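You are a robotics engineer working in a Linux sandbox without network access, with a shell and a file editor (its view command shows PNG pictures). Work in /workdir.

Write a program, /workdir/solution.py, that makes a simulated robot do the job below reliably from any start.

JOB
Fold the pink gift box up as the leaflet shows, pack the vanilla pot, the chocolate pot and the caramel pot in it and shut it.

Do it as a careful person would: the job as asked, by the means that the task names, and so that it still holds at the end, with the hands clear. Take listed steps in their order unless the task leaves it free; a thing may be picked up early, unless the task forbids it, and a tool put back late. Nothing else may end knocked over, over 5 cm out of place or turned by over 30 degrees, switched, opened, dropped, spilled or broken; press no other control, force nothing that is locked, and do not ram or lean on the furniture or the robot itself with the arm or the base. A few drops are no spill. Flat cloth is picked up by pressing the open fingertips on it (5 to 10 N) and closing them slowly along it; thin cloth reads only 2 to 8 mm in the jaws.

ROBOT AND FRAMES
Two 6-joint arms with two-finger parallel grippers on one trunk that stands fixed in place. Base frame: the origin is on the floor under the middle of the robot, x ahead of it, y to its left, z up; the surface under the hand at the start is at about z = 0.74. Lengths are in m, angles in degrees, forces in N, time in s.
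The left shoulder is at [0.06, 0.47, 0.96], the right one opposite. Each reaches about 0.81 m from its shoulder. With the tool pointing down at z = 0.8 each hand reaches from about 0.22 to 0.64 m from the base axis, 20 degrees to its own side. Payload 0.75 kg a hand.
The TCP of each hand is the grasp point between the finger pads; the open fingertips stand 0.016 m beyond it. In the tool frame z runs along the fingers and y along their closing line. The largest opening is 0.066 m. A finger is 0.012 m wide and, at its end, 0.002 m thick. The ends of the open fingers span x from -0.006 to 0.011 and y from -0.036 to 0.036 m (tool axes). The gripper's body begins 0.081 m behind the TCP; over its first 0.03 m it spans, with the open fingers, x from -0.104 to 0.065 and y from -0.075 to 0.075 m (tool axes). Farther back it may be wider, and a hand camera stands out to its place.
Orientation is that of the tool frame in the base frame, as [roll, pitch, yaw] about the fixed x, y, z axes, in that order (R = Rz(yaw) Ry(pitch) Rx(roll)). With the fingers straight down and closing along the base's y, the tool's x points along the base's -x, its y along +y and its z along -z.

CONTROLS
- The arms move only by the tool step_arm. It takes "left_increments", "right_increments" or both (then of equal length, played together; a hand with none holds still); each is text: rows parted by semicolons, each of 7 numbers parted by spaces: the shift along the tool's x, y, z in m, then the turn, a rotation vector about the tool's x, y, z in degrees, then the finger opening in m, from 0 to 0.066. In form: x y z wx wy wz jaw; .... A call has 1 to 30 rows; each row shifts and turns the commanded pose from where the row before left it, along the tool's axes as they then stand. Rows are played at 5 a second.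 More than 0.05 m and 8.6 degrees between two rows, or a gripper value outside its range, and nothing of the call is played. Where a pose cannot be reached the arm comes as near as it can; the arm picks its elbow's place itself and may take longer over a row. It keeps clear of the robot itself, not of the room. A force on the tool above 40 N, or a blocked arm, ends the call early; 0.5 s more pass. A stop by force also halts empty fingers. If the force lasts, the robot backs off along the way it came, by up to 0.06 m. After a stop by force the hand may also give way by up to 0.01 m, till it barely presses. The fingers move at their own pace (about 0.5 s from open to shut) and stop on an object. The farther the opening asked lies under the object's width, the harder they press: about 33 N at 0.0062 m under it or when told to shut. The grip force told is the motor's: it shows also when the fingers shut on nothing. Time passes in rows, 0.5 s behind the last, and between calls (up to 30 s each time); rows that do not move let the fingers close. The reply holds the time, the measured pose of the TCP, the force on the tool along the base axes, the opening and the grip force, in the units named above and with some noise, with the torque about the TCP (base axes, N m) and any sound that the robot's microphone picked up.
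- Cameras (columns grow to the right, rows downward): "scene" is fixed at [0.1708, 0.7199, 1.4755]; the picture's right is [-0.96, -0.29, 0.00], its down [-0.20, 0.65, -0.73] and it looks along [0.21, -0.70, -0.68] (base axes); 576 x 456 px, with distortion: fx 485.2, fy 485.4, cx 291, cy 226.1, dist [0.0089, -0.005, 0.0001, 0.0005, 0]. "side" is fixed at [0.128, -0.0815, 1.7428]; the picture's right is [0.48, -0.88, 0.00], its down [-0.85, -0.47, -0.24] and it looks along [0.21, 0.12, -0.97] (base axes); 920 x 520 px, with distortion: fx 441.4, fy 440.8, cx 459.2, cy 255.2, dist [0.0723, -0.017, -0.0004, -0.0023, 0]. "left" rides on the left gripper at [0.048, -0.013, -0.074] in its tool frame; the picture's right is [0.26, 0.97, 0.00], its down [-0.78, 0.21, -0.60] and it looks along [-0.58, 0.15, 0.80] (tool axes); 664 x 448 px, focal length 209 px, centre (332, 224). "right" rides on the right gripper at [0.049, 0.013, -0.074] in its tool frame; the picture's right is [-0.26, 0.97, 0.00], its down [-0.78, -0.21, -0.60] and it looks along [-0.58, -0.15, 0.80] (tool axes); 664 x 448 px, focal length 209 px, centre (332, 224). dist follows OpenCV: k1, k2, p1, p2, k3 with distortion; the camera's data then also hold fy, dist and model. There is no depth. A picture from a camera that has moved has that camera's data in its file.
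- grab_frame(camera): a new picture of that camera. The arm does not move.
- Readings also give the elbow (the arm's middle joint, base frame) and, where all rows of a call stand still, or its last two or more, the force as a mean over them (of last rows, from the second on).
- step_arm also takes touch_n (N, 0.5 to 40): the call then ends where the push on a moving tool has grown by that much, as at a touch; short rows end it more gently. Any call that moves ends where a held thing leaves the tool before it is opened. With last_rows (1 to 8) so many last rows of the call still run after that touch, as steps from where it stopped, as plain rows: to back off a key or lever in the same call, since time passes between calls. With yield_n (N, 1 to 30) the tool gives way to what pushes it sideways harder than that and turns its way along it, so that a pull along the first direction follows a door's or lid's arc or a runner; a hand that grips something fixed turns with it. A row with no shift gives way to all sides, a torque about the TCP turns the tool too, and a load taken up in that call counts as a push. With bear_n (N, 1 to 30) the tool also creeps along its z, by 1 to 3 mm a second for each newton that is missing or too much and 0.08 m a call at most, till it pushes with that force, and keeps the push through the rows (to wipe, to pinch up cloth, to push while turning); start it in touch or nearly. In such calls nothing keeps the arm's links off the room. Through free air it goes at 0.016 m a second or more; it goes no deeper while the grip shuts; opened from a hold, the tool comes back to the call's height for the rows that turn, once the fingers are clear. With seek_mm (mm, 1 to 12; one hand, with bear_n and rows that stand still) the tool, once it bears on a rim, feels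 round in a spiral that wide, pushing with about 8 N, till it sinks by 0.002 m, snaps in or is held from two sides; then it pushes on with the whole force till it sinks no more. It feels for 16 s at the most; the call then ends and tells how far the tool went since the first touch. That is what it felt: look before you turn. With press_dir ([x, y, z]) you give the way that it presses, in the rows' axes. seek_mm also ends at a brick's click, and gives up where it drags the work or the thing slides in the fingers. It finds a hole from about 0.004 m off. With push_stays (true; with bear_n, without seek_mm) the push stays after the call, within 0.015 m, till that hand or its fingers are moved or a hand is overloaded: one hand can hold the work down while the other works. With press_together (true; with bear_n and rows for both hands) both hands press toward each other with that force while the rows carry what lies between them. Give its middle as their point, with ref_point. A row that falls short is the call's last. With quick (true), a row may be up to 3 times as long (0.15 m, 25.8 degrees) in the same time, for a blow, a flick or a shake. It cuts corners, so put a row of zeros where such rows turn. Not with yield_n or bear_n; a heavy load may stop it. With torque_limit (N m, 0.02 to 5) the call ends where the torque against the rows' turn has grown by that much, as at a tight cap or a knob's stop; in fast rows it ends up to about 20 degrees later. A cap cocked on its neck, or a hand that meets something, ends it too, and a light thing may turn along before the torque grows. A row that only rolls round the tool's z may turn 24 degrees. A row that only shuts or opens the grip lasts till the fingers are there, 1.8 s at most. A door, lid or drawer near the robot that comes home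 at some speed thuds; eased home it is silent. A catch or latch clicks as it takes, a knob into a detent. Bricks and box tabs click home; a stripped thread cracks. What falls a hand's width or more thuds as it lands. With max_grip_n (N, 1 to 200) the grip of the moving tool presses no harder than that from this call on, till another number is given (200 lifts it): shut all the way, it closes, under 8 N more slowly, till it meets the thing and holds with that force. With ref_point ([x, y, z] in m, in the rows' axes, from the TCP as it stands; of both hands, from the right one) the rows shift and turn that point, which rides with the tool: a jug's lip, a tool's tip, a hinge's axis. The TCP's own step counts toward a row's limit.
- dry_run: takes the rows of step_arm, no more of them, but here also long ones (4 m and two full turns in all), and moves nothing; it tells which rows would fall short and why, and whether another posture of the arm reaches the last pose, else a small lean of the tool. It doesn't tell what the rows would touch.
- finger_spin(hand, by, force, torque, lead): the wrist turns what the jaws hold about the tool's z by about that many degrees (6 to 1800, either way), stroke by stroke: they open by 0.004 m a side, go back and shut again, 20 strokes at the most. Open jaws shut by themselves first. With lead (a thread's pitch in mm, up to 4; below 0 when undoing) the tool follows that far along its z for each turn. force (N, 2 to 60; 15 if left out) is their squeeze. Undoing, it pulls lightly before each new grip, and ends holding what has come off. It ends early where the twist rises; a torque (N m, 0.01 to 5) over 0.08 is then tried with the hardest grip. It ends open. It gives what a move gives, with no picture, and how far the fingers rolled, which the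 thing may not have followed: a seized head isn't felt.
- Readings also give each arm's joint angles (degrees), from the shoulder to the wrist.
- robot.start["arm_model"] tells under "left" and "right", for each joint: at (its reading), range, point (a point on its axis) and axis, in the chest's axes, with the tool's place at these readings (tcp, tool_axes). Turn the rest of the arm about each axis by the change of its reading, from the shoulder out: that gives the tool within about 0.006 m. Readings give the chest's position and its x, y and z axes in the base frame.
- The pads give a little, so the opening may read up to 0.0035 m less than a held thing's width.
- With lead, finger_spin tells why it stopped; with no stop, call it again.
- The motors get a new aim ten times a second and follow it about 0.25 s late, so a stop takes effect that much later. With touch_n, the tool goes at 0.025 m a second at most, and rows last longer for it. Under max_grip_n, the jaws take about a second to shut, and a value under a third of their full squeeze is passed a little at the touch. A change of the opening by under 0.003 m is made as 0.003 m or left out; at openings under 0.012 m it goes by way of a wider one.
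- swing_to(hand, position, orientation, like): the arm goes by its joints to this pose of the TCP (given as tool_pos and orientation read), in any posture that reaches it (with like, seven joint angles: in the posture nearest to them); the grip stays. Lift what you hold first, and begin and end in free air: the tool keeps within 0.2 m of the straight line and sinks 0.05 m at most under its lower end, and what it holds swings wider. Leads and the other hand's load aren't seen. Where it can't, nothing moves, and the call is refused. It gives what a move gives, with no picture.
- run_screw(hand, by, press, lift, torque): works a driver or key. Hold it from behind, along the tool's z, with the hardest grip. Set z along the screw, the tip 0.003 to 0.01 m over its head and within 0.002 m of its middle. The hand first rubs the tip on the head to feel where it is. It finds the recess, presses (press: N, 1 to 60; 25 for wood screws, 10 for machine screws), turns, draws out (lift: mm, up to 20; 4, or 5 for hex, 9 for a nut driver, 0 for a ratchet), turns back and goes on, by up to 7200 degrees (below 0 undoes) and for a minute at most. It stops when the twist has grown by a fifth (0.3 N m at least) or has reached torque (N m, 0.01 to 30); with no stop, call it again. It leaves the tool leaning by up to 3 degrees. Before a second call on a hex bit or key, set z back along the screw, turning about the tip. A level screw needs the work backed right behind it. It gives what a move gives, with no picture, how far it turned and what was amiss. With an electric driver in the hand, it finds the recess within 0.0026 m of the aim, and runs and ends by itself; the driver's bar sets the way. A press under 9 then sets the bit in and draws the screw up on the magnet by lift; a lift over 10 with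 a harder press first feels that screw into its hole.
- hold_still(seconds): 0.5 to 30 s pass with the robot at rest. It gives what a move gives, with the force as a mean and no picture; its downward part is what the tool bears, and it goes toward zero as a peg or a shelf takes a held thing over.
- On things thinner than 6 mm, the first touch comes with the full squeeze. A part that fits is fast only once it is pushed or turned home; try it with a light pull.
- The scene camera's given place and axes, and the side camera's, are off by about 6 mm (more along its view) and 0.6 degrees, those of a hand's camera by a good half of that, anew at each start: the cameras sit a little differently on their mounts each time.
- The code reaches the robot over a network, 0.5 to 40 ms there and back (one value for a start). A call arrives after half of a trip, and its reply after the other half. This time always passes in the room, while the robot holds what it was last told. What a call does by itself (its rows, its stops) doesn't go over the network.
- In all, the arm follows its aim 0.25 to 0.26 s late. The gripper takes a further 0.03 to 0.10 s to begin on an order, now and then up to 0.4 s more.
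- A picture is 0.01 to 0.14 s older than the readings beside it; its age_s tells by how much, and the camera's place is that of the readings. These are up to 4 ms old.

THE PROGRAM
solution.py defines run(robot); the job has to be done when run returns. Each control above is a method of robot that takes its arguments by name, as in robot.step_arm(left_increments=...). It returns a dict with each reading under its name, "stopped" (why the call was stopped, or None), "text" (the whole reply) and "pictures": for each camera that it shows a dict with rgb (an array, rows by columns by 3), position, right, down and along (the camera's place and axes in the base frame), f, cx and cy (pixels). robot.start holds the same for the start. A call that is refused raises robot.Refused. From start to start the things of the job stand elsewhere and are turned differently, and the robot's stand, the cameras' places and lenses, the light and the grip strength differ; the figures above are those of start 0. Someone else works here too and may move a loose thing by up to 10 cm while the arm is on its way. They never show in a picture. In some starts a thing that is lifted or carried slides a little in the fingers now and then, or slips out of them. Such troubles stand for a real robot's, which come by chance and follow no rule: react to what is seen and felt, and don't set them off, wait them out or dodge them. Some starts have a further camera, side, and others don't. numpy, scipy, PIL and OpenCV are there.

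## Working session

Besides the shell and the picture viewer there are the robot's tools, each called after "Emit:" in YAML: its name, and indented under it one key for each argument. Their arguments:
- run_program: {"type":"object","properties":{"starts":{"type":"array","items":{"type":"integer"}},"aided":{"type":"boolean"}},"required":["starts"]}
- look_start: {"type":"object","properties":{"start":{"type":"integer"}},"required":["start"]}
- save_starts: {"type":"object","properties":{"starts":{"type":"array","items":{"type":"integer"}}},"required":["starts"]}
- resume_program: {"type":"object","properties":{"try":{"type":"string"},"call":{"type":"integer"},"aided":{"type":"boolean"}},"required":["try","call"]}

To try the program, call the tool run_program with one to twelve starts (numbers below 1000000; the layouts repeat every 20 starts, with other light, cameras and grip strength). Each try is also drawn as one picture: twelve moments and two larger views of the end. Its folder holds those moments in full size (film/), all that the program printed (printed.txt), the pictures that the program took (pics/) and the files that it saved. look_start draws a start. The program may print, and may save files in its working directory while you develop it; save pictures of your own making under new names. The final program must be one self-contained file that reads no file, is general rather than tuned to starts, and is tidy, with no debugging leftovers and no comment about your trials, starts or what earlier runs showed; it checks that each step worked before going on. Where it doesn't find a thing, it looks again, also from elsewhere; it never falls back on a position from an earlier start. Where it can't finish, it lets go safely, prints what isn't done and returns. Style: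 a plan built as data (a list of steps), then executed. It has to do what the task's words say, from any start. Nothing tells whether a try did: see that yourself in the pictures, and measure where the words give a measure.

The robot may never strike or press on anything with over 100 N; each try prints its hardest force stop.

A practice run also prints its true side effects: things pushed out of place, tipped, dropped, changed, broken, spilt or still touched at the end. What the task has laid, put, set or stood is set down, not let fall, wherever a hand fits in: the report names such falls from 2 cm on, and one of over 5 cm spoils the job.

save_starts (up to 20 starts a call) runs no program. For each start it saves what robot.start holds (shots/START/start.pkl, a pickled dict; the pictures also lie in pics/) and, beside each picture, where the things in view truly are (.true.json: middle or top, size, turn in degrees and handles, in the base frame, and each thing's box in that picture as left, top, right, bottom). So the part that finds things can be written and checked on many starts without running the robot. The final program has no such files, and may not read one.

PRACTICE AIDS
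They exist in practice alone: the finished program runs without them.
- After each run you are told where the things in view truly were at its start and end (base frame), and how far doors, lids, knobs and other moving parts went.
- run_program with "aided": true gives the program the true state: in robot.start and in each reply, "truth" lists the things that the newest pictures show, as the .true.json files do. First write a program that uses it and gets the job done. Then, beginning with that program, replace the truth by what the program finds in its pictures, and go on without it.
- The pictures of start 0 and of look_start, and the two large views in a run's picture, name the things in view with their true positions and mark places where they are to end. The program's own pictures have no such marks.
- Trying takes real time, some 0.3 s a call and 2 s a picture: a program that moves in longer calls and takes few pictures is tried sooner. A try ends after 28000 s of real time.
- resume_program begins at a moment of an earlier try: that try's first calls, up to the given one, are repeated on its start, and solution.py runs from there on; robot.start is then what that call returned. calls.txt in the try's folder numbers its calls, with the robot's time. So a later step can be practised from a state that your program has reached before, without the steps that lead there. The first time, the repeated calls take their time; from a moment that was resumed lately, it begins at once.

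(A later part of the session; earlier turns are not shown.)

Emit:
run_program:
  starts: [34,35,36,37,38,39,40,41,42,43,44,45]
  aided: true

```text
start 34: the program ran to its end; ended at 662 s after 297 calls; force stops 0; side effects: none; picture: runs/098_start34/film.png
truly, at the start (base frame, m): pink gift box middle [0.329, 0.191, 0.741], turned -113.0 degrees; vanilla pot middle [0.308, -0.147, 0.771], turned -122.0 degrees; pink gift box inside top [0.333, 0.19, 0.742], turned -113.0 degrees; chocolate pot middle [0.392, -0.178, 0.771], turned -110.0 degrees; caramel pot middle [0.477, -0.209, 0.771], turned -98.0 degrees; pink gift box right back ear middle [0.351, 0.045, 0.741], turned to 0.0 degrees (shut 90.0, open 0.0); pink gift box right outer wall middle [0.276, 0.068, 0.741], turned to -0.0 degrees (shut 90.0, open 0.0); pink gift box back wall middle [0.402, 0.16, 0.741], turned to -0.0 degrees (shut 90.0, open 0.0); pink gift box right wall top middle [0.264, 0.04, 0.741], turned to -0.0 degrees (shut 90.0, open 0.0); pink gift box right front ear middle [0.209, 0.106, 0.741], turned to -0.0 degrees (shut 90.0, open 0.0); pink gift box right inner wall middle [0.253, 0.013, 0.741], turned to -0.0 degrees (shut 90.0, open 0.0); pink gift box front wall middle [0.257, 0.222, 0.741], turned to 0.0 degrees (shut 90.0, open 0.0); pink gift box right lid wing middle [0.428, 0.02, 0.741], turned to 0.0 degrees (shut 90.0, open 0.0); pink gift box lid middle [0.473, 0.129, 0.741], turned to -0.0 degrees (shut 90.0, open 0.0); pot board middle [0.392, -0.178, 0.745], turned -110.0 degrees; pink gift box left back ear middle [0.45, 0.276, 0.741], turned to 0.0 degrees (shut 90.0, open 0.0)
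truly, at the end (base frame, m): pink gift box middle [0.354, 0.176, 0.741], turned -85.0 degrees; vanilla pot middle [0.308, -0.147, 0.771], turned -122.0 degrees; pink gift box inside top [0.358, 0.177, 0.742], turned -85.0 degrees; chocolate pot middle [0.392, -0.178, 0.771], turned -110.0 degrees; caramel pot middle [0.477, -0.209, 0.771], turned -98.0 degrees; pink gift box left inner wall middle [0.337, 0.367, 0.754], turned to 24.9 degrees (shut 90.0, open 0.0); pink gift box left lid wing middle [0.437, 0.302, 0.834], turned to 12.7 degrees (shut 90.0, open 0.0); pink gift box left front ear middle [0.312, 0.284, 0.768], turned to 68.7 degrees (shut 90.0, open 0.0); pink gift box left wall top middle [0.339, 0.34, 0.742], turned to 0.4 degrees (shut 90.0, open 0.0); pink gift box left back ear middle [0.378, 0.284, 0.771], turned to 84.7 degrees (shut 90.0, open 0.0); pink gift box left outer wall middle [0.342, 0.31, 0.741], turned to 0.8 degrees (shut 90.0, open 0.0); pot board middle [0.392, -0.178, 0.745], turned -110.0 degrees; pink gift box right inner wall middle [0.372, -0.017, 0.742], turned to 0.7 degrees (shut 90.0, open 0.0); pink gift box lid middle [0.45, 0.185, 0.83], turned to -37.8 degrees (shut 90.0, open 0.0); pink gift box right wall top middle [0.37, 0.013, 0.741], turned to 0.4 degrees (shut 90.0, open 0.0); pink gift box front wall middle [0.302, 0.171, 0.769], turned to 86.9 degrees (shut 90.0, open 0.0)
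truly, parts that move: pink gift box right back ear turns from 90 (shut) to 0 (open) degrees: 0 at the start, -1.3 to 149.2 on the way, 87.9 at the end; pink gift box right outer wall turns from 90 (shut) to 0 (open) degrees: -0 at the start, -0.1 to 0.2 on the way, 0.1 at the end; pink gift box back wall turns from 90 (shut) to 0 (open) degrees: -0 at the start, -0.1 to 146.2 on the way, 85.5 at the end; pink gift box right wall top turns from 90 (shut) to 0 (open) degrees: -0 at the start, -0 to 8.5 on the way, 0.4 at the end; pink gift box right front ear turns from 90 (shut) to 0 (open) degrees: -0 at the start, -19.7 to 149.3 on the way, 88.1 at the end; pink gift box right inner wall turns from 90 (shut) to 0 (open) degrees: -0 at the start, -0 to 9.4 on the way, 0.7 at the end; pink gift box front wall turns from 90 (shut) to 0 (open) degrees: 0 at the start, 0 to 146.4 on the way, 86.9 at the end; pink gift box right lid wing turns from 90 (shut) to 0 (open) degrees: 0 at the start, -1.5 to 0.2 on the way, -1.1 at the end
  raise the right end wall: the right hand missed the inner wall
  raise the right end wall: the right hand missed the inner wall
  raise the right end wall: the right hand missed the inner wall
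  raise the right end wall: the right hand missed the inner wall

start 35: the program ran to its end; ended at 958 s after 456 calls; force stops 0; side effects: none; picture: runs/098_start35/film.png
truly, at the start (base frame, m): pink gift box middle [0.317, 0.161, 0.741], turned -86.0 degrees; vanilla pot middle [0.325, -0.169, 0.771], turned -106.0 degrees; pink gift box inside top [0.321, 0.161, 0.742], turned -86.0 degrees; chocolate pot middle [0.414, -0.175, 0.771], turned -94.0 degrees; caramel pot middle [0.504, -0.181, 0.771], turned -82.0 degrees; pot board middle [0.414, -0.175, 0.745], turned -94.0 degrees; pink gift box right outer wall middle [0.326, 0.027, 0.741], turned to -0.0 degrees (shut 90.0, open 0.0); pink gift box back wall middle [0.396, 0.166, 0.741], turned to -0.0 degrees (shut 90.0, open 0.0); pink gift box right back ear middle [0.402, 0.04, 0.741], turned to 0.0 degrees (shut 90.0, open 0.0); pink gift box right wall top middle [0.328, -0.003, 0.741], turned to -0.0 degrees (shut 90.0, open 0.0); pink gift box front wall middle [0.239, 0.156, 0.741], turned to 0.0 degrees (shut 90.0, open 0.0); pink gift box right front ear middle [0.248, 0.03, 0.741], turned to -0.0 degrees (shut 90.0, open 0.0); pink gift box right inner wall middle [0.33, -0.033, 0.741], turned to -0.0 degrees (shut 90.0, open 0.0); pink gift box lid middle [0.474, 0.171, 0.741], turned to -0.0 degrees (shut 90.0, open 0.0); pink gift box right lid wing middle [0.483, 0.053, 0.741], turned to 0.0 degrees (shut 90.0, open 0.0); pink gift box left outer wall middle [0.308, 0.294, 0.741], turned to -0.0 degrees (shut 90.0, open 0.0)
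truly, at the end (base frame, m): pink gift box middle [0.337, 0.068, 0.741], turned -86.0 degrees; vanilla pot middle [0.335, 0.129, 0.763], turned -102.0 degrees; chocolate pot middle [0.34, 0.07, 0.763], turned -90.0 degrees; caramel pot middle [0.344, 0.012, 0.763], turned -77.0 degrees; pink gift box right wall top middle [0.345, -0.035, 0.797], turned to 94.9 degrees (shut 90.0, open 0.0); pink gift box right front ear middle [0.316, -0.037, 0.768], turned to 89.4 degrees (shut 90.0, open 0.0); pink gift box right outer wall middle [0.345, -0.037, 0.769], turned to 89.5 degrees (shut 90.0, open 0.0); pink gift box right lid wing middle [0.344, -0.029, 0.774], turned to 88.9 degrees (shut 90.0, open 0.0); pink gift box right inner wall middle [0.345, -0.032, 0.769], turned to 84.4 degrees (shut 90.0, open 0.0); pot board middle [0.415, -0.175, 0.745], turned -94.0 degrees; pink gift box left wall top middle [0.33, 0.172, 0.797], turned to 86.9 degrees (shut 90.0, open 0.0); pink gift box lid middle [0.337, 0.068, 0.795], turned to 91.0 degrees (shut 90.0, open 0.0); pink gift box left outer wall middle [0.33, 0.174, 0.769], turned to 89.5 degrees (shut 90.0, open 0.0); pink gift box left inner wall middle [0.33, 0.169, 0.77], turned to 92.3 degrees (shut 90.0, open 0.0); pink gift box left front ear middle [0.301, 0.17, 0.768], turned to 89.4 degrees (shut 90.0, open 0.0); pink gift box left lid wing middle [0.33, 0.166, 0.774], turned to 88.9 degrees (shut 90.0, open 0.0)
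truly, parts that move: pink gift box right outer wall turns from 90 (shut) to 0 (open) degrees: -0 at the start, -0.2 to 90.5 on the way, 89.5 at the end; pink gift box back wall turns from 90 (shut) to 0 (open) degrees: -0 at the start, -0 to 146.8 on the way, 91.4 at the end; pink gift box right back ear turns from 90 (shut) to 0 (open) degrees: 0 at the start, -1.3 to 149.2 on the way, 89.5 at the end; pink gift box right wall top turns from 90 (shut) to 0 (open) degrees: -0 at the start, -1.6 to 96.1 on the way, 94.9 at the end; pink gift box front wall turns from 90 (shut) to 0 (open) degrees: 0 at the start, 0 to 148 on the way, 89.1 at the end; pink gift box right front ear turns from 90 (shut) to 0 (open) degrees: -0 at the start, -24.5 to 150.2 on the way, 89.4 at the end; pink gift box right inner wall turns from 90 (shut) to 0 (open) degrees: -0 at the start, -0 to 140.2 on the way, 84.4 at the end; pink gift box lid turns from 90 (shut) to 0 (open) degrees: -0 at the start, -70.8 to 91.1 on the way, 91 at the end
  start the left wing: not folded far enough: left wing

start 36: the program ran to its end; ended at 752 s after 321 calls; force stops 0; side effects: none; picture: runs/098_start36/film.png
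truly, at the start (base frame, m): pink gift box middle [0.309, 0.12, 0.741], turned -73.0 degrees; vanilla pot middle [0.349, -0.175, 0.771], turned -104.0 degrees; pink gift box inside top [0.313, 0.121, 0.742], turned -73.0 degrees; chocolate pot middle [0.439, -0.179, 0.771], turned -92.0 degrees; caramel pot middle [0.529, -0.183, 0.771], turned -80.0 degrees; pink gift box back wall middle [0.384, 0.144, 0.741], turned to -0.0 degrees (shut 90.0, open 0.0); pink gift box front wall middle [0.234, 0.096, 0.741], turned to 0.0 degrees (shut 90.0, open 0.0); pink gift box right outer wall middle [0.349, -0.008, 0.741], turned to -0.0 degrees (shut 90.0, open 0.0); pink gift box right back ear middle [0.42, 0.023, 0.741], turned to 0.0 degrees (shut 90.0, open 0.0); pink gift box right wall top middle [0.358, -0.037, 0.741], turned to -0.0 degrees (shut 90.0, open 0.0); pink gift box lid middle [0.459, 0.167, 0.741], turned to -0.0 degrees (shut 90.0, open 0.0); pink gift box right front ear middle [0.273, -0.023, 0.741], turned to -0.0 degrees (shut 90.0, open 0.0); pot board middle [0.439, -0.179, 0.745], turned -92.0 degrees; pink gift box right lid wing middle [0.495, 0.055, 0.741], turned to 0.0 degrees (shut 90.0, open 0.0); pink gift box left back ear middle [0.345, 0.263, 0.741], turned to 0.0 degrees (shut 90.0, open 0.0); pink gift box right inner wall middle [0.367, -0.065, 0.741], turned to -0.0 degrees (shut 90.0, open 0.0)
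truly, at the end (base frame, m): pink gift box middle [0.371, 0.174, 0.741], turned -75.0 degrees; vanilla pot middle [0.349, -0.175, 0.771], turned -104.0 degrees; pink gift box inside top [0.374, 0.175, 0.742], turned -75.0 degrees; chocolate pot middle [0.439, -0.179, 0.771], turned -92.0 degrees; caramel pot middle [0.529, -0.183, 0.771], turned -80.0 degrees; pink gift box left lid wing middle [0.431, 0.312, 0.834], turned to 12.8 degrees (shut 90.0, open 0.0); pink gift box left inner wall middle [0.321, 0.359, 0.752], turned to 22.1 degrees (shut 90.0, open 0.0); pink gift box left wall top middle [0.328, 0.333, 0.741], turned to 0.5 degrees (shut 90.0, open 0.0); pink gift box left back ear middle [0.375, 0.286, 0.77], turned to 81.1 degrees (shut 90.0, open 0.0); pink gift box left front ear middle [0.311, 0.273, 0.768], turned to 68.4 degrees (shut 90.0, open 0.0); pink gift box left outer wall middle [0.336, 0.303, 0.741], turned to -0.0 degrees (shut 90.0, open 0.0); pot board middle [0.439, -0.179, 0.745], turned -92.0 degrees; pink gift box lid middle [0.464, 0.199, 0.83], turned to -39.3 degrees (shut 90.0, open 0.0); pink gift box right inner wall middle [0.421, -0.013, 0.743], turned to 3.5 degrees (shut 90.0, open 0.0); pink gift box tuck flap middle [0.517, 0.213, 0.88], turned to 0.2 degrees (shut 90.0, open 0.0); pink gift box right wall top middle [0.413, 0.015, 0.741], turned to 0.5 degrees (shut 90.0, open 0.0)
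truly, parts that move: pink gift box back wall turns from 90 (shut) to 0 (open) degrees: -0 at the start, -0.1 to 147.4 on the way, 92.1 at the end; pink gift box front wall turns from 90 (shut) to 0 (open) degrees: 0 at the start, 0 to 147.9 on the way, 90.6 at the end; pink gift box right outer wall turns from 90 (shut) to 0 (open) degrees: -0 at the start, -0.2 to 0.2 on the way, 0 at the end; pink gift box right back ear turns from 90 (shut) to 0 (open) degrees: 0 at the start, -1.3 to 146.3 on the way, 86.2 at the end; pink gift box right wall top turns from 90 (shut) to 0 (open) degrees: -0 at the start, -0 to 8.3 on the way, 0.5 at the end; pink gift box lid turns from 90 (shut) to 0 (open) degrees: -0 at the start, -72.9 to 6.7 on the way, -39.3 at the end; pink gift box right front ear turns from 90 (shut) to 0 (open) degrees: -0 at the start, -24.1 to 155.1 on the way, 91.7 at the end; pink gift box right lid wing turns from 90 (shut) to 0 (open) degrees: 0 at the start, 0 to 0.2 on the way, 0.1 at the end
  raise the front wall: not folded far enough: front
  raise the front wall: not folded far enough: front
  raise the right end wall: the right hand missed the inner wall
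  raise the right end wall: the right hand missed the inner wall
  raise the right end wall: the right hand missed the inner wall
  raise the right end wall: the right hand missed the inner wall

start 37: the program ran to its end; ended at 984 s after 467 calls; force stops 1, the hardest at 45 N; side effects: none; picture: runs/098_start37/film.png
truly, at the start (base frame, m): pink gift box middle [0.353, 0.125, 0.741], turned -94.0 degrees; vanilla pot middle [0.333, -0.199, 0.771], turned -79.0 degrees; pink gift box inside top [0.357, 0.125, 0.742], turned -94.0 degrees; chocolate pot middle [0.416, -0.165, 0.771], turned -67.0 degrees; caramel pot middle [0.499, -0.13, 0.771], turned -55.0 degrees; pot board middle [0.416, -0.165, 0.745], turned -67.0 degrees; pink gift box right inner wall middle [0.339, -0.068, 0.741], turned to -0.0 degrees (shut 90.0, open 0.0); pink gift box front wall middle [0.274, 0.131, 0.741], turned to 0.0 degrees (shut 90.0, open 0.0); pink gift box right wall top middle [0.341, -0.039, 0.741], turned to -0.0 degrees (shut 90.0, open 0.0); pink gift box right back ear middle [0.421, -0.005, 0.741], turned to 0.0 degrees (shut 90.0, open 0.0); pink gift box right front ear middle [0.267, 0.005, 0.741], turned to -0.0 degrees (shut 90.0, open 0.0); pink gift box right lid wing middle [0.502, -0.004, 0.741], turned to 0.0 degrees (shut 90.0, open 0.0); pink gift box left front ear middle [0.285, 0.256, 0.741], turned to -0.0 degrees (shut 90.0, open 0.0); pink gift box right outer wall middle [0.344, -0.008, 0.741], turned to -0.0 degrees (shut 90.0, open 0.0); pink gift box back wall middle [0.432, 0.12, 0.741], turned to -0.0 degrees (shut 90.0, open 0.0); pink gift box left outer wall middle [0.362, 0.259, 0.741], turned to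 -0.0 degrees (shut 90.0, open 0.0)
truly, at the end (base frame, m): pink gift box middle [0.341, 0.063, 0.741], turned -94.0 degrees; vanilla pot middle [0.347, 0.122, 0.763], turned -78.0 degrees; pink gift box inside top [0.345, 0.063, 0.742], turned -94.0 degrees; chocolate pot middle [0.344, 0.065, 0.763], turned -66.0 degrees; caramel pot middle [0.339, 0.005, 0.763], turned -40.0 degrees; pink gift box right wall top middle [0.334, -0.04, 0.797], turned to 94.6 degrees (shut 90.0, open 0.0); pink gift box right outer wall middle [0.334, -0.043, 0.769], turned to 89.5 degrees (shut 90.0, open 0.0); pink gift box right lid wing middle [0.334, -0.035, 0.774], turned to 88.9 degrees (shut 90.0, open 0.0); pink gift box right inner wall middle [0.334, -0.038, 0.769], turned to 84.7 degrees (shut 90.0, open 0.0); pot board middle [0.416, -0.165, 0.745], turned -67.0 degrees; pink gift box left wall top middle [0.348, 0.167, 0.797], turned to 86.4 degrees (shut 90.0, open 0.0); pink gift box lid middle [0.341, 0.063, 0.795], turned to 91.1 degrees (shut 90.0, open 0.0); pink gift box left front ear middle [0.319, 0.168, 0.768], turned to 89.4 degrees (shut 90.0, open 0.0); pink gift box left outer wall middle [0.349, 0.169, 0.769], turned to 89.5 degrees (shut 90.0, open 0.0); pink gift box left inner wall middle [0.348, 0.164, 0.77], turned to 92.9 degrees (shut 90.0, open 0.0); pink gift box left lid wing middle [0.348, 0.161, 0.774], turned to 88.9 degrees (shut 90.0, open 0.0)
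truly, parts that move: pink gift box right inner wall turns from 90 (shut) to 0 (open) degrees: -0 at the start, -0 to 134.9 on the way, 84.7 at the end; pink gift box front wall turns from 90 (shut) to 0 (open) degrees: 0 at the start, 0 to 148.6 on the way, 89.1 at the end; pink gift box right wall top turns from 90 (shut) to 0 (open) degrees: -0 at the start, -1.6 to 96.5 on the way, 94.6 at the end; pink gift box right back ear turns from 90 (shut) to 0 (open) degrees: 0 at the start, -1.3 to 150 on the way, 89.4 at the end; pink gift box right front ear turns from 90 (shut) to 0 (open) degrees: -0 at the start, -26.1 to 149.8 on the way, 89.4 at the end; pink gift box right lid wing turns from 90 (shut) to 0 (open) degrees: 0 at the start, -1.3 to 115.3 on the way, 88.9 at the end; pink gift box left front ear turns from 90 (shut) to 0 (open) degrees: -0 at the start, -26.1 to 144 on the way, 89.4 at the end; pink gift box right outer wall turns from 90 (shut) to 0 (open) degrees: -0 at the start, -0.2 to 90.5 on the way, 89.5 at the end
  start the front wall: stopped in row 1 (left hand): the force on the tool passed its limit at 45 N (the readings are from after the stop); the commanded pose is now the measured one
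  start the left wing: not folded far enough: left wing

start 38: the program ran to its end; ended at 967 s after 455 calls; force stops 0; side effects: none; picture: runs/098_start38/film.png
truly, at the start (base frame, m): pink gift box middle [0.356, 0.171, 0.741], turned -74.0 degrees; vanilla pot middle [0.351, -0.174, 0.771], turned -95.0 degrees; pink gift box inside top [0.36, 0.172, 0.742], turned -74.0 degrees; chocolate pot middle [0.441, -0.164, 0.771], turned -83.0 degrees; caramel pot middle [0.53, -0.153, 0.771], turned -71.0 degrees; pot board middle [0.441, -0.164, 0.745], turned -83.0 degrees; pink gift box front wall middle [0.281, 0.149, 0.741], turned to 0.0 degrees (shut 90.0, open 0.0); pink gift box right front ear middle [0.317, 0.028, 0.741], turned to -0.0 degrees (shut 90.0, open 0.0); pink gift box right outer wall middle [0.394, 0.042, 0.741], turned to -0.0 degrees (shut 90.0, open 0.0); pink gift box right inner wall middle [0.411, -0.015, 0.741], turned to -0.0 degrees (shut 90.0, open 0.0); pink gift box back wall middle [0.432, 0.193, 0.741], turned to -0.0 degrees (shut 90.0, open 0.0); pink gift box right wall top middle [0.402, 0.013, 0.741], turned to -0.0 degrees (shut 90.0, open 0.0); pink gift box right back ear middle [0.466, 0.072, 0.741], turned to 0.0 degrees (shut 90.0, open 0.0); pink gift box left front ear middle [0.246, 0.269, 0.741], turned to -0.0 degrees (shut 90.0, open 0.0); pink gift box left outer wall middle [0.318, 0.299, 0.741], turned to -0.0 degrees (shut 90.0, open 0.0); pink gift box lid middle [0.507, 0.215, 0.741], turned to -0.0 degrees (shut 90.0, open 0.0)
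truly, at the end (base frame, m): pink gift box middle [0.344, 0.064, 0.741], turned -90.0 degrees; vanilla pot middle [0.346, 0.125, 0.763], turned -92.0 degrees; chocolate pot middle [0.347, 0.068, 0.763], turned -79.0 degrees; caramel pot middle [0.345, 0.008, 0.763], turned -68.0 degrees; pink gift box right wall top middle [0.344, -0.04, 0.797], turned to 94.9 degrees (shut 90.0, open 0.0); pink gift box right outer wall middle [0.344, -0.042, 0.769], turned to 89.5 degrees (shut 90.0, open 0.0); pink gift box right lid wing middle [0.344, -0.034, 0.774], turned to 88.9 degrees (shut 90.0, open 0.0); pink gift box right back ear middle [0.372, -0.039, 0.767], turned to 89.5 degrees (shut 90.0, open 0.0); pot board middle [0.441, -0.164, 0.745], turned -83.0 degrees; pink gift box left wall top middle [0.343, 0.168, 0.797], turned to 93.3 degrees (shut 90.0, open 0.0); pink gift box lid middle [0.344, 0.064, 0.795], turned to 91.0 degrees (shut 90.0, open 0.0); pink gift box left outer wall middle [0.343, 0.17, 0.769], turned to 89.5 degrees (shut 90.0, open 0.0); pink gift box left front ear middle [0.314, 0.168, 0.768], turned to 89.4 degrees (shut 90.0, open 0.0); pink gift box left lid wing middle [0.343, 0.162, 0.774], turned to 88.9 degrees (shut 90.0, open 0.0); pink gift box left inner wall middle [0.343, 0.165, 0.769], turned to 86.0 degrees (shut 90.0, open 0.0); pink gift box front wall middle [0.292, 0.064, 0.769], turned to 89.1 degrees (shut 90.0, open 0.0)
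truly, parts that move: pink gift box front wall turns from 90 (shut) to 0 (open) degrees: 0 at the start, 0 to 147.4 on the way, 89.1 at the end; pink gift box right front ear turns from 90 (shut) to 0 (open) degrees: -0 at the start, -22.8 to 150 on the way, 89.4 at the end; pink gift box right outer wall turns from 90 (shut) to 0 (open) degrees: -0 at the start, -0.2 to 90.5 on the way, 89.5 at the end; pink gift box right inner wall turns from 90 (shut) to 0 (open) degrees: -0 at the start, -0 to 138.1 on the way, 84.4 at the end; pink gift box back wall turns from 90 (shut) to 0 (open) degrees: -0 at the start, -0.1 to 145.1 on the way, 91.3 at the end; pink gift box right wall top turns from 90 (shut) to 0 (open) degrees: -0 at the start, -0.8 to 96.4 on the way, 94.9 at the end; pink gift box right back ear turns from 90 (shut) to 0 (open) degrees: 0 at the start, -1.3 to 147.4 on the way, 89.5 at the end; pink gift box left front ear turns from 90 (shut) to 0 (open) degrees: -0 at the start, -22.8 to 145.7 on the way, 89.4 at the end
  start the front wall: not folded far enough: front
  start the left wing: not folded far enough: left wing

start 39: the program ran to its end; ended at 979 s after 477 calls; force stops 0; side effects: none; picture: runs/098_start39/film.png
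truly, at the start (base frame, m): pink gift box middle [0.352, 0.162, 0.741], turned -104.0 degrees; vanilla pot middle [0.304, -0.19, 0.771], turned -83.0 degrees; pink gift box inside top [0.356, 0.161, 0.742], turned -104.0 degrees; chocolate pot middle [0.389, -0.161, 0.771], turned -71.0 degrees; caramel pot middle [0.474, -0.132, 0.771], turned -59.0 degrees; pot board middle [0.389, -0.161, 0.745], turned -71.0 degrees; pink gift box back wall middle [0.428, 0.142, 0.741], turned to -0.0 degrees (shut 90.0, open 0.0); pink gift box front wall middle [0.275, 0.181, 0.741], turned to 0.0 degrees (shut 90.0, open 0.0); pink gift box left back ear middle [0.458, 0.264, 0.741], turned to 0.0 degrees (shut 90.0, open 0.0); pink gift box left outer wall middle [0.385, 0.291, 0.741], turned to -0.0 degrees (shut 90.0, open 0.0); pink gift box lid middle [0.504, 0.123, 0.741], turned to -0.0 degrees (shut 90.0, open 0.0); pink gift box right back ear middle [0.395, 0.021, 0.741], turned to 0.0 degrees (shut 90.0, open 0.0); pink gift box right outer wall middle [0.318, 0.032, 0.741], turned to -0.0 degrees (shut 90.0, open 0.0); pink gift box left wall top middle [0.392, 0.321, 0.741], turned to -0.0 degrees (shut 90.0, open 0.0); pink gift box left front ear middle [0.308, 0.302, 0.741], turned to -0.0 degrees (shut 90.0, open 0.0); pink gift box left lid wing middle [0.534, 0.237, 0.741], turned to 0.0 degrees (shut 90.0, open 0.0)
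truly, at the end (base frame, m): pink gift box middle [0.333, 0.072, 0.741], turned -90.0 degrees; vanilla pot middle [0.334, 0.128, 0.763], turned -79.0 degrees; pink gift box inside top [0.337, 0.072, 0.742], turned -90.0 degrees; chocolate pot middle [0.336, 0.073, 0.763], turned -67.0 degrees; caramel pot middle [0.335, 0.014, 0.763], turned -41.0 degrees; pink gift box right wall top middle [0.334, -0.032, 0.797], turned to 94.5 degrees (shut 90.0, open 0.0); pot board middle [0.389, -0.161, 0.745], turned -71.0 degrees; pink gift box right outer wall middle [0.334, -0.035, 0.769], turned to 89.5 degrees (shut 90.0, open 0.0); pink gift box right lid wing middle [0.334, -0.026, 0.774], turned to 88.9 degrees (shut 90.0, open 0.0); pink gift box right front ear middle [0.305, -0.032, 0.768], turned to 89.5 degrees (shut 90.0, open 0.0); pink gift box right inner wall middle [0.334, -0.029, 0.769], turned to 84.8 degrees (shut 90.0, open 0.0); pink gift box right back ear middle [0.362, -0.032, 0.767], turned to 89.5 degrees (shut 90.0, open 0.0); pink gift box left wall top middle [0.333, 0.175, 0.797], turned to 87.8 degrees (shut 90.0, open 0.0); pink gift box left outer wall middle [0.333, 0.178, 0.769], turned to 89.5 degrees (shut 90.0, open 0.0); pink gift box lid middle [0.333, 0.072, 0.795], turned to 91.1 degrees (shut 90.0, open 0.0); pink gift box left front ear middle [0.303, 0.175, 0.768], turned to 89.5 degrees (shut 90.0, open 0.0)
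truly, parts that move: pink gift box back wall turns from 90 (shut) to 0 (open) degrees: -0 at the start, -0.1 to 145.4 on the way, 91.3 at the end; pink gift box front wall turns from 90 (shut) to 0 (open) degrees: 0 at the start, 0 to 152.2 on the way, 89.2 at the end; pink gift box left back ear turns from 90 (shut) to 0 (open) degrees: 0 at the start, -10.3 to 145.2 on the way, 89.5 at the end; pink gift box left outer wall turns from 90 (shut) to 0 (open) degrees: -0 at the start, -0.2 to 90.5 on the way, 89.5 at the end; pink gift box lid turns from 90 (shut) to 0 (open) degrees: -0 at the start, -67.4 to 91.1 on the way, 91.1 at the end; pink gift box right back ear turns from 90 (shut) to 0 (open) degrees: 0 at the start, -1.2 to 147 on the way, 89.5 at the end; pink gift box right outer wall turns from 90 (shut) to 0 (open) degrees: -0 at the start, -0.2 to 90.5 on the way, 89.5 at the end; pink gift box left wall top turns from 90 (shut) to 0 (open) degrees: -0 at the start, -2.1 to 89.5 on the way, 87.8 at the end
  start the front wall: not folded far enough: front
  start the left wing: not folded far enough: left wing
  pack the caramel pot: the fingers don't get down beside the caramel pot

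start 40: the program ran to its end; ended at 1013 s after 477 calls; force stops 0; side effects: none; picture: runs/098_start40/film.png
truly, at the start (base frame, m): pink gift box middle [0.31, 0.139, 0.741], turned -91.0 degrees; vanilla pot middle [0.292, -0.182, 0.771], turned -89.0 degrees; pink gift box inside top [0.314, 0.139, 0.742], turned -91.0 degrees; chocolate pot middle [0.379, -0.161, 0.771], turned -77.0 degrees; caramel pot middle [0.467, -0.141, 0.771], turned -65.0 degrees; pot board middle [0.379, -0.161, 0.745], turned -77.0 degrees; pink gift box right inner wall middle [0.306, -0.055, 0.741], turned to -0.0 degrees (shut 90.0, open 0.0); pink gift box back wall middle [0.389, 0.137, 0.741], turned to -0.0 degrees (shut 90.0, open 0.0); pink gift box front wall middle [0.231, 0.14, 0.741], turned to 0.0 degrees (shut 90.0, open 0.0); pink gift box right wall top middle [0.307, -0.026, 0.741], turned to -0.0 degrees (shut 90.0, open 0.0); pink gift box left outer wall middle [0.312, 0.273, 0.741], turned to -0.0 degrees (shut 90.0, open 0.0); pink gift box right back ear middle [0.385, 0.012, 0.741], turned to 0.0 degrees (shut 90.0, open 0.0); pink gift box left back ear middle [0.39, 0.263, 0.741], turned to 0.0 degrees (shut 90.0, open 0.0); pink gift box right outer wall middle [0.307, 0.005, 0.741], turned to -0.0 degrees (shut 90.0, open 0.0); pink gift box lid middle [0.467, 0.136, 0.741], turned to -0.0 degrees (shut 90.0, open 0.0); pink gift box left front ear middle [0.235, 0.266, 0.741], turned to -0.0 degrees (shut 90.0, open 0.0)
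truly, at the end (base frame, m): pink gift box middle [0.343, 0.061, 0.741], turned -87.0 degrees; vanilla pot middle [0.343, 0.117, 0.763], turned -86.0 degrees; chocolate pot middle [0.346, 0.062, 0.763], turned -74.0 degrees; caramel pot middle [0.349, 0.003, 0.763], turned -62.0 degrees; pink gift box right wall top middle [0.349, -0.043, 0.797], turned to 94.5 degrees (shut 90.0, open 0.0); pink gift box right front ear middle [0.32, -0.044, 0.768], turned to 89.4 degrees (shut 90.0, open 0.0); pink gift box right outer wall middle [0.349, -0.045, 0.769], turned to 89.5 degrees (shut 90.0, open 0.0); pink gift box right lid wing middle [0.348, -0.037, 0.774], turned to 88.9 degrees (shut 90.0, open 0.0); pot board middle [0.379, -0.161, 0.745], turned -77.0 degrees; pink gift box right inner wall middle [0.349, -0.04, 0.769], turned to 84.7 degrees (shut 90.0, open 0.0); pink gift box right back ear middle [0.377, -0.041, 0.767], turned to 89.5 degrees (shut 90.0, open 0.0); pink gift box lid middle [0.343, 0.061, 0.795], turned to 91.0 degrees (shut 90.0, open 0.0); pink gift box left wall top middle [0.337, 0.164, 0.797], turned to 93.1 degrees (shut 90.0, open 0.0); pink gift box front wall middle [0.292, 0.058, 0.769], turned to 89.1 degrees (shut 90.0, open 0.0); pink gift box tuck flap middle [0.294, 0.058, 0.768], turned to 88.6 degrees (shut 90.0, open 0.0); pink gift box left outer wall middle [0.337, 0.167, 0.769], turned to 89.5 degrees (shut 90.0, open 0.0)
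truly, parts that move: pink gift box right inner wall turns from 90 (shut) to 0 (open) degrees: -0 at the start, -0 to 134.3 on the way, 84.7 at the end; pink gift box back wall turns from 90 (shut) to 0 (open) degrees: -0 at the start, -0 to 148.8 on the way, 91.4 at the end; pink gift box front wall turns from 90 (shut) to 0 (open) degrees: 0 at the start, 0 to 148.1 on the way, 89.1 at the end; pink gift box right wall top turns from 90 (shut) to 0 (open) degrees: -0 at the start, -1.6 to 96.9 on the way, 94.5 at the end; pink gift box left outer wall turns from 90 (shut) to 0 (open) degrees: -0 at the start, -1.7 to 90.5 on the way, 89.5 at the end; pink gift box right back ear turns from 90 (shut) to 0 (open) degrees: 0 at the start, -7.7 to 149.4 on the way, 89.5 at the end; pink gift box left back ear turns from 90 (shut) to 0 (open) degrees: 0 at the start, -19.2 to 145.3 on the way, 89.5 at the end; pink gift box right outer wall turns from 90 (shut) to 0 (open) degrees: -0 at the start, -0.2 to 90.5 on the way, 89.5 at the end

start 41: the program ran to its end; ended at 919 s after 434 calls; force stops 0; side effects: none; picture: runs/098_start41/film.png
truly, at the start (base frame, m): pink gift box middle [0.33, 0.145, 0.741], turned -103.0 degrees; vanilla pot middle [0.313, -0.228, 0.771], turned -73.0 degrees; pink gift box inside top [0.333, 0.144, 0.742], turned -103.0 degrees; chocolate pot middle [0.392, -0.185, 0.771], turned -61.0 degrees; caramel pot middle [0.471, -0.142, 0.771], turned -49.0 degrees; pot board middle [0.392, -0.185, 0.745], turned -61.0 degrees; pink gift box right inner wall middle [0.287, -0.044, 0.741], turned to -0.0 degrees (shut 90.0, open 0.0); pink gift box right back ear middle [0.377, 0.005, 0.741], turned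 to 0.0 degrees (shut 90.0, open 0.0); pink gift box right wall top middle [0.293, -0.015, 0.741], turned to -0.0 degrees (shut 90.0, open 0.0); pink gift box right lid wing middle [0.458, -0.005, 0.741], turned to 0.0 degrees (shut 90.0, open 0.0); pink gift box right outer wall middle [0.3, 0.014, 0.741], turned to -0.0 degrees (shut 90.0, open 0.0); pink gift box front wall middle [0.253, 0.162, 0.741], turned to 0.0 degrees (shut 90.0, open 0.0); pink gift box back wall middle [0.407, 0.127, 0.741], turned to -0.0 degrees (shut 90.0, open 0.0); pink gift box left outer wall middle [0.359, 0.276, 0.741], turned to -0.0 degrees (shut 90.0, open 0.0); pink gift box right front ear middle [0.226, 0.039, 0.741], turned to -0.0 degrees (shut 90.0, open 0.0); pink gift box left front ear middle [0.282, 0.284, 0.741], turned to -0.0 degrees (shut 90.0, open 0.0)
truly, at the end (base frame, m): pink gift box middle [0.34, 0.07, 0.741], turned -90.0 degrees; vanilla pot middle [0.344, 0.13, 0.763], turned -76.0 degrees; pink gift box inside top [0.344, 0.07, 0.742], turned -90.0 degrees; chocolate pot middle [0.341, 0.071, 0.763], turned -59.0 degrees; caramel pot middle [0.343, 0.013, 0.763], turned -46.0 degrees; pink gift box right wall top middle [0.339, -0.034, 0.797], turned to 94.1 degrees (shut 90.0, open 0.0); pink gift box right outer wall middle [0.339, -0.036, 0.769], turned to 89.5 degrees (shut 90.0, open 0.0); pink gift box right lid wing middle [0.339, -0.028, 0.774], turned to 88.9 degrees (shut 90.0, open 0.0); pink gift box right front ear middle [0.31, -0.034, 0.768], turned to 89.4 degrees (shut 90.0, open 0.0); pink gift box right inner wall middle [0.339, -0.031, 0.769], turned to 85.2 degrees (shut 90.0, open 0.0); pot board middle [0.392, -0.185, 0.745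], turned -61.0 degrees; pink gift box right back ear middle [0.367, -0.034, 0.767], turned to 89.5 degrees (shut 90.0, open 0.0); pink gift box left wall top middle [0.34, 0.173, 0.797], turned to 94.6 degrees (shut 90.0, open 0.0); pink gift box lid middle [0.339, 0.07, 0.795], turned to 91.1 degrees (shut 90.0, open 0.0); pink gift box left outer wall middle [0.34, 0.176, 0.769], turned to 89.5 degrees (shut 90.0, open 0.0); pink gift box left front ear middle [0.311, 0.173, 0.768], turned to 89.4 degrees (shut 90.0, open 0.0)
truly, parts that move: pink gift box right inner wall turns from 90 (shut) to 0 (open) degrees: -0 at the start, -0 to 138.1 on the way, 85.2 at the end; pink gift box right back ear turns from 90 (shut) to 0 (open) degrees: 0 at the start, -1.3 to 148.3 on the way, 89.5 at the end; pink gift box right wall top turns from 90 (shut) to 0 (open) degrees: -0 at the start, -1.7 to 97.4 on the way, 94.1 at the end; pink gift box right lid wing turns from 90 (shut) to 0 (open) degrees: 0 at the start, -0.7 to 114.4 on the way, 88.9 at the end; pink gift box right outer wall turns from 90 (shut) to 0 (open) degrees: -0 at the start, -0.2 to 90.5 on the way, 89.5 at the end; pink gift box front wall turns from 90 (shut) to 0 (open) degrees: 0 at the start, 0 to 147.9 on the way, 89.2 at the end; pink gift box back wall turns from 90 (shut) to 0 (open) degrees: -0 at the start, -0.1 to 144.5 on the way, 91.3 at the end; pink gift box left outer wall turns from 90 (shut) to 0 (open) degrees: -0 at the start, -0.2 to 90.5 on the way, 89.5 at the end

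start 42: the program ran to its end; ended at 933 s after 444 calls; force stops 0; side effects: none; picture: runs/098_start42/film.png
truly, at the start (base frame, m): pink gift box middle [0.315, 0.155, 0.741], turned -105.0 degrees; vanilla pot middle [0.318, -0.211, 0.771], turned -72.0 degrees; pink gift box inside top [0.318, 0.153, 0.742], turned -105.0 degrees; chocolate pot middle [0.396, -0.167, 0.771], turned -60.0 degrees; caramel pot middle [0.474, -0.122, 0.771], turned -48.0 degrees; pot board middle [0.396, -0.167, 0.745], turned -60.0 degrees; pink gift box right inner wall middle [0.264, -0.033, 0.741], turned to -0.0 degrees (shut 90.0, open 0.0); pink gift box right lid wing middle [0.436, -0.001, 0.741], turned to 0.0 degrees (shut 90.0, open 0.0); pink gift box right back ear middle [0.356, 0.013, 0.741], turned to 0.0 degrees (shut 90.0, open 0.0); pink gift box right outer wall middle [0.279, 0.025, 0.741], turned to -0.0 degrees (shut 90.0, open 0.0); pink gift box right wall top middle [0.272, -0.004, 0.741], turned to -0.0 degrees (shut 90.0, open 0.0); pink gift box right front ear middle [0.207, 0.054, 0.741], turned to -0.0 degrees (shut 90.0, open 0.0); pink gift box front wall middle [0.239, 0.175, 0.741], turned to 0.0 degrees (shut 90.0, open 0.0); pink gift box back wall middle [0.391, 0.134, 0.741], turned to -0.0 degrees (shut 90.0, open 0.0); pink gift box lid middle [0.466, 0.113, 0.741], turned to -0.0 degrees (shut 90.0, open 0.0); pink gift box left front ear middle [0.273, 0.296, 0.741], turned to -0.0 degrees (shut 90.0, open 0.0)
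truly, at the end (base frame, m): pink gift box middle [0.329, 0.064, 0.741], turned -92.0 degrees; vanilla pot middle [0.335, 0.124, 0.763], turned -72.0 degrees; chocolate pot middle [0.331, 0.067, 0.763], turned -59.0 degrees; caramel pot middle [0.33, 0.009, 0.763], turned -91.0 degrees; pink gift box right wall top middle [0.326, -0.039, 0.797], turned to 95.4 degrees (shut 90.0, open 0.0); pink gift box right outer wall middle [0.326, -0.041, 0.769], turned to 89.6 degrees (shut 90.0, open 0.0); pink gift box right lid wing middle [0.326, -0.033, 0.774], turned to 88.9 degrees (shut 90.0, open 0.0); pink gift box right back ear middle [0.355, -0.04, 0.767], turned to 89.5 degrees (shut 90.0, open 0.0); pot board middle [0.396, -0.167, 0.745], turned -60.0 degrees; pink gift box left wall top middle [0.332, 0.168, 0.797], turned to 94.4 degrees (shut 90.0, open 0.0); pink gift box lid middle [0.329, 0.064, 0.795], turned to 91.0 degrees (shut 90.0, open 0.0); pink gift box left outer wall middle [0.332, 0.17, 0.769], turned to 89.5 degrees (shut 90.0, open 0.0); pink gift box left front ear middle [0.303, 0.169, 0.768], turned to 89.4 degrees (shut 90.0, open 0.0); pink gift box left lid wing middle [0.332, 0.162, 0.774], turned to 88.9 degrees (shut 90.0, open 0.0); pink gift box left inner wall middle [0.332, 0.165, 0.769], turned to 84.8 degrees (shut 90.0, open 0.0); pink gift box left back ear middle [0.361, 0.167, 0.767], turned to 89.5 degrees (shut 90.0, open 0.0)
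truly, parts that move: pink gift box right inner wall turns from 90 (shut) to 0 (open) degrees: -0 at the start, -0 to 135.3 on the way, 83.9 at the end; pink gift box right lid wing turns from 90 (shut) to 0 (open) degrees: 0 at the start, -1.5 to 114.9 on the way, 88.9 at the end; pink gift box right back ear turns from 90 (shut) to 0 (open) degrees: 0 at the start, -1.2 to 148.9 on the way, 89.5 at the end; pink gift box right outer wall turns from 90 (shut) to 0 (open) degrees: -0 at the start, -0.2 to 90.5 on the way, 89.6 at the end; pink gift box right wall top turns from 90 (shut) to 0 (open) degrees: -0 at the start, -1.2 to 97.4 on the way, 95.4 at the end; pink gift box right front ear turns from 90 (shut) to 0 (open) degrees: -0 at the start, -25.8 to 151.4 on the way, 89.5 at the end; pink gift box front wall turns from 90 (shut) to 0 (open) degrees: 0 at the start, 0 to 148.4 on the way, 89.1 at the end; pink gift box back wall turns from 90 (shut) to 0 (open) degrees: -0 at the start, -0.1 to 144.4 on the way, 91.4 at the end
  start the left wing: not folded far enough: left wing

start 43: the program ran to its end; ended at 1247 s after 596 calls; force stops 1, the hardest at 40 N; side effects: none; picture: runs/098_start43/film.png
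truly, at the start (base frame, m): pink gift box middle [0.342, 0.164, 0.741], turned -115.0 degrees; vanilla pot middle [0.323, -0.186, 0.771], turned -88.0 degrees; pink gift box inside top [0.345, 0.163, 0.742], turned -115.0 degrees; chocolate pot middle [0.41, -0.164, 0.771], turned -76.0 degrees; caramel pot middle [0.498, -0.142, 0.771], turned -64.0 degrees; pink gift box front wall middle [0.27, 0.198, 0.741], turned to 0.0 degrees (shut 90.0, open 0.0); pink gift box back wall middle [0.413, 0.131, 0.741], turned to -0.0 degrees (shut 90.0, open 0.0); pink gift box right outer wall middle [0.285, 0.043, 0.741], turned to -0.0 degrees (shut 90.0, open 0.0); pink gift box right front ear middle [0.219, 0.083, 0.741], turned to -0.0 degrees (shut 90.0, open 0.0); pink gift box right back ear middle [0.359, 0.018, 0.741], turned to 0.0 degrees (shut 90.0, open 0.0); pink gift box right wall top middle [0.273, 0.015, 0.741], turned to -0.0 degrees (shut 90.0, open 0.0); pink gift box right inner wall middle [0.26, -0.012, 0.741], turned to -0.0 degrees (shut 90.0, open 0.0); pink gift box lid middle [0.484, 0.098, 0.741], turned to -0.0 degrees (shut 90.0, open 0.0); pink gift box left outer wall middle [0.398, 0.286, 0.741], turned to -0.0 degrees (shut 90.0, open 0.0); pink gift box left front ear middle [0.324, 0.311, 0.741], turned to -0.0 degrees (shut 90.0, open 0.0); pink gift box left back ear middle [0.465, 0.246, 0.741], turned to 0.0 degrees (shut 90.0, open 0.0)
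truly, at the end (base frame, m): pink gift box middle [0.343, 0.066, 0.741], turned -89.0 degrees; vanilla pot middle [0.344, 0.124, 0.763], turned -56.0 degrees; pink gift box inside top [0.347, 0.066, 0.742], turned -89.0 degrees; chocolate pot middle [0.345, 0.066, 0.763], turned -74.0 degrees; caramel pot middle [0.348, 0.008, 0.763], turned -57.0 degrees; pink gift box right wall top middle [0.345, -0.038, 0.797], turned to 94.7 degrees (shut 90.0, open 0.0); pink gift box right outer wall middle [0.345, -0.04, 0.769], turned to 89.5 degrees (shut 90.0, open 0.0); pink gift box right lid wing middle [0.344, -0.032, 0.774], turned to 88.9 degrees (shut 90.0, open 0.0); pink gift box right inner wall middle [0.345, -0.035, 0.769], turned to 84.6 degrees (shut 90.0, open 0.0); pot board middle [0.41, -0.164, 0.745], turned -76.0 degrees; pink gift box right back ear middle [0.373, -0.037, 0.767], turned to 89.5 degrees (shut 90.0, open 0.0); pink gift box left wall top middle [0.34, 0.169, 0.797], turned to 91.1 degrees (shut 90.0, open 0.0); pink gift box lid middle [0.343, 0.066, 0.795], turned to 91.0 degrees (shut 90.0, open 0.0); pink gift box left outer wall middle [0.34, 0.172, 0.769], turned to 89.5 degrees (shut 90.0, open 0.0); pink gift box left front ear middle [0.311, 0.168, 0.768], turned to 89.5 degrees (shut 90.0, open 0.0); pink gift box left inner wall middle [0.34, 0.166, 0.77], turned to 88.3 degrees (shut 90.0, open 0.0)
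truly, parts that move: pink gift box front wall turns from 90 (shut) to 0 (open) degrees: 0 at the start, 0 to 145.4 on the way, 89.1 at the end; pink gift box back wall turns from 90 (shut) to 0 (open) degrees: -0 at the start, -0.3 to 144.3 on the way, 91.4 at the end; pink gift box right outer wall turns from 90 (shut) to 0 (open) degrees: -0 at the start, -0.2 to 90.6 on the way, 89.5 at the end; pink gift box right front ear turns from 90 (shut) to 0 (open) degrees: -0 at the start, -16.3 to 153.5 on the way, 89.4 at the end; pink gift box right back ear turns from 90 (shut) to 0 (open) degrees: 0 at the start, -1.3 to 155.2 on the way, 89.5 at the end; pink gift box right wall top turns from 90 (shut) to 0 (open) degrees: -0 at the start, -1.8 to 96.9 on the way, 94.7 at the end; pink gift box right inner wall turns from 90 (shut) to 0 (open) degrees: -0 at the start, -0.1 to 131.3 on the way, 84.6 at the end; pink gift box lid turns from 90 (shut) to 0 (open) degrees: -0 at the start, -68.4 to 91.5 on the way, 91 at the end
  start the left wing: not folded far enough: left wing
  start the right end: not folded far enough: right inner
  lock the right end wall: the tab has not clicked
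  lock the left end wall: stopped in row 2 (right hand): the force on the tool passed its limit at 40 N (the readings are from after the stop); the commanded pose is now the measured one

start 44: the program ran to its end; ended at 941 s after 449 calls; force stops 0; side effects: none; picture: runs/098_start44/film.png
truly, at the start (base frame, m): pink gift box middle [0.351, 0.177, 0.741], turned -87.0 degrees; vanilla pot middle [0.343, -0.139, 0.771], turned -116.0 degrees; pink gift box inside top [0.355, 0.177, 0.742], turned -87.0 degrees; chocolate pot middle [0.43, -0.16, 0.771], turned -104.0 degrees; caramel pot middle [0.517, -0.182, 0.771], turned -92.0 degrees; pink gift box right inner wall middle [0.362, -0.017, 0.741], turned to -0.0 degrees (shut 90.0, open 0.0); pot board middle [0.43, -0.16, 0.745], turned -104.0 degrees; pink gift box right wall top middle [0.36, 0.013, 0.741], turned to -0.0 degrees (shut 90.0, open 0.0); pink gift box right outer wall middle [0.358, 0.043, 0.741], turned to -0.0 degrees (shut 90.0, open 0.0); pink gift box right front ear middle [0.281, 0.047, 0.741], turned to -0.0 degrees (shut 90.0, open 0.0); pink gift box front wall middle [0.272, 0.172, 0.741], turned to 0.0 degrees (shut 90.0, open 0.0); pink gift box back wall middle [0.43, 0.182, 0.741], turned to -0.0 degrees (shut 90.0, open 0.0); pink gift box right back ear middle [0.435, 0.056, 0.741], turned to 0.0 degrees (shut 90.0, open 0.0); pink gift box left front ear middle [0.266, 0.298, 0.741], turned to -0.0 degrees (shut 90.0, open 0.0); pink gift box left outer wall middle [0.343, 0.311, 0.741], turned to -0.0 degrees (shut 90.0, open 0.0); pink gift box lid middle [0.507, 0.186, 0.741], turned to -0.0 degrees (shut 90.0, open 0.0)
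truly, at the end (base frame, m): pink gift box middle [0.331, 0.068, 0.741], turned -93.0 degrees; vanilla pot middle [0.335, 0.125, 0.763], turned -119.0 degrees; pink gift box inside top [0.335, 0.067, 0.742], turned -93.0 degrees; chocolate pot middle [0.336, 0.074, 0.763], turned -103.0 degrees; caramel pot middle [0.331, 0.011, 0.763], turned -73.0 degrees; pink gift box right wall top middle [0.326, -0.036, 0.797], turned to 94.6 degrees (shut 90.0, open 0.0); pink gift box right outer wall middle [0.326, -0.038, 0.769], turned to 89.5 degrees (shut 90.0, open 0.0); pink gift box right lid wing middle [0.326, -0.03, 0.774], turned to 88.9 degrees (shut 90.0, open 0.0); pink gift box right inner wall middle [0.326, -0.033, 0.769], turned to 84.6 degrees (shut 90.0, open 0.0); pink gift box right front ear middle [0.297, -0.034, 0.768], turned to 89.4 degrees (shut 90.0, open 0.0); pink gift box right back ear middle [0.354, -0.037, 0.767], turned to 89.5 degrees (shut 90.0, open 0.0); pot board middle [0.43, -0.16, 0.745], turned -104.0 degrees; pink gift box left wall top middle [0.336, 0.171, 0.797], turned to 87.2 degrees (shut 90.0, open 0.0); pink gift box lid middle [0.331, 0.068, 0.795], turned to 91.0 degrees (shut 90.0, open 0.0); pink gift box left outer wall middle [0.337, 0.173, 0.769], turned to 89.5 degrees (shut 90.0, open 0.0); pink gift box left front ear middle [0.307, 0.173, 0.768], turned to 89.4 degrees (shut 90.0, open 0.0)
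truly, parts that move: pink gift box right inner wall turns from 90 (shut) to 0 (open) degrees: -0 at the start, -0 to 140.4 on the way, 84.6 at the end; pink gift box right wall top turns from 90 (shut) to 0 (open) degrees: -0 at the start, -0.5 to 97.1 on the way, 94.6 at the end; pink gift box right outer wall turns from 90 (shut) to 0 (open) degrees: -0 at the start, -0.2 to 90.5 on the way, 89.5 at the end; pink gift box right front ear turns from 90 (shut) to 0 (open) degrees: -0 at the start, -25.7 to 151.3 on the way, 89.4 at the end; pink gift box front wall turns from 90 (shut) to 0 (open) degrees: 0 at the start, 0 to 148.4 on the way, 89.1 at the end; pink gift box back wall turns from 90 (shut) to 0 (open) degrees: -0 at the start, -0 to 145.4 on the way, 91.4 at the end; pink gift box right back ear turns from 90 (shut) to 0 (open) degrees: 0 at the start, -1.3 to 148.2 on the way, 89.5 at the end; pink gift box left front ear turns from 90 (shut) to 0 (open) degrees: -0 at the start, -25.7 to 147 on the way, 89.4 at the end

start 45: the program ran to its end; ended at 928 s after 439 calls; force stops 0; side effects: none; picture: runs/098_start45/film.png
truly, at the start (base frame, m): pink gift box middle [0.341, 0.149, 0.741], turned -95.0 degrees; vanilla pot middle [0.316, -0.184, 0.771], turned -101.0 degrees; pink gift box inside top [0.345, 0.149, 0.742], turned -95.0 degrees; chocolate pot middle [0.406, -0.182, 0.771], turned -89.0 degrees; caramel pot middle [0.496, -0.18, 0.771], turned -77.0 degrees; pot board middle [0.406, -0.182, 0.745], turned -89.0 degrees; pink gift box right inner wall middle [0.323, -0.044, 0.741], turned to -0.0 degrees (shut 90.0, open 0.0); pink gift box right wall top middle [0.325, -0.014, 0.741], turned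 to -0.0 degrees (shut 90.0, open 0.0); pink gift box right outer wall middle [0.328, 0.016, 0.741], turned to -0.0 degrees (shut 90.0, open 0.0); pink gift box front wall middle [0.263, 0.157, 0.741], turned to 0.0 degrees (shut 90.0, open 0.0); pink gift box right back ear middle [0.406, 0.017, 0.741], turned to 0.0 degrees (shut 90.0, open 0.0); pink gift box right front ear middle [0.252, 0.032, 0.741], turned to -0.0 degrees (shut 90.0, open 0.0); pink gift box right lid wing middle [0.487, 0.017, 0.741], turned to 0.0 degrees (shut 90.0, open 0.0); pink gift box back wall middle [0.42, 0.142, 0.741], turned to -0.0 degrees (shut 90.0, open 0.0); pink gift box left front ear middle [0.276, 0.282, 0.741], turned to -0.0 degrees (shut 90.0, open 0.0); pink gift box left outer wall middle [0.354, 0.283, 0.741], turned to -0.0 degrees (shut 90.0, open 0.0)
truly, at the end (base frame, m): pink gift box middle [0.325, 0.066, 0.741], turned -88.0 degrees; vanilla pot middle [0.326, 0.125, 0.763], turned -98.0 degrees; pink gift box inside top [0.329, 0.066, 0.742], turned -88.0 degrees; chocolate pot middle [0.327, 0.065, 0.763], turned -85.0 degrees; caramel pot middle [0.328, 0.009, 0.763], turned -72.0 degrees; pink gift box right wall top middle [0.328, -0.038, 0.797], turned to 93.9 degrees (shut 90.0, open 0.0); pink gift box right outer wall middle [0.328, -0.04, 0.769], turned to 89.5 degrees (shut 90.0, open 0.0); pink gift box right lid wing middle [0.327, -0.032, 0.774], turned to 88.9 degrees (shut 90.0, open 0.0); pink gift box right inner wall middle [0.328, -0.035, 0.769], turned to 85.4 degrees (shut 90.0, open 0.0); pink gift box right back ear middle [0.356, -0.037, 0.767], turned to 89.5 degrees (shut 90.0, open 0.0); pot board middle [0.406, -0.182,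 0.745], turned -89.0 degrees; pink gift box left wall top middle [0.322, 0.169, 0.797], turned to 90.8 degrees (shut 90.0, open 0.0); pink gift box lid middle [0.325, 0.066, 0.795], turned to 91.0 degrees (shut 90.0, open 0.0); pink gift box left outer wall middle [0.322, 0.172, 0.769], turned to 89.5 degrees (shut 90.0, open 0.0); pink gift box left front ear middle [0.293, 0.168, 0.768], turned to 89.4 degrees (shut 90.0, open 0.0); pink gift box left inner wall middle [0.322, 0.167, 0.77], turned to 88.5 degrees (shut 90.0, open 0.0)
truly, parts that move: pink gift box right inner wall turns from 90 (shut) to 0 (open) degrees: -0 at the start, -0 to 136.9 on the way, 85.4 at the end; pink gift box right wall top turns from 90 (shut) to 0 (open) degrees: -0 at the start, -1.4 to 96.5 on the way, 93.9 at the end; pink gift box right outer wall turns from 90 (shut) to 0 (open) degrees: -0 at the start, -0.2 to 90.5 on the way, 89.5 at the end; pink gift box front wall turns from 90 (shut) to 0 (open) degrees: 0 at the start, 0 to 147.5 on the way, 89.1 at the end; pink gift box right back ear turns from 90 (shut) to 0 (open) degrees: 0 at the start, -1.3 to 148.4 on the way, 89.5 at the end; pink gift box right front ear turns from 90 (shut) to 0 (open) degrees: -0 at the start, -23 to 151.1 on the way, 89.4 at the end; pink gift box right lid wing turns from 90 (shut) to 0 (open) degrees: 0 at the start, -0.6 to 115.1 on the way, 88.9 at the end; pink gift box back wall turns from 90 (shut) to 0 (open) degrees: -0 at the start, -0 to 143.7 on the way, 91.3 at the end
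  start the front wall: not folded far enough: front
```

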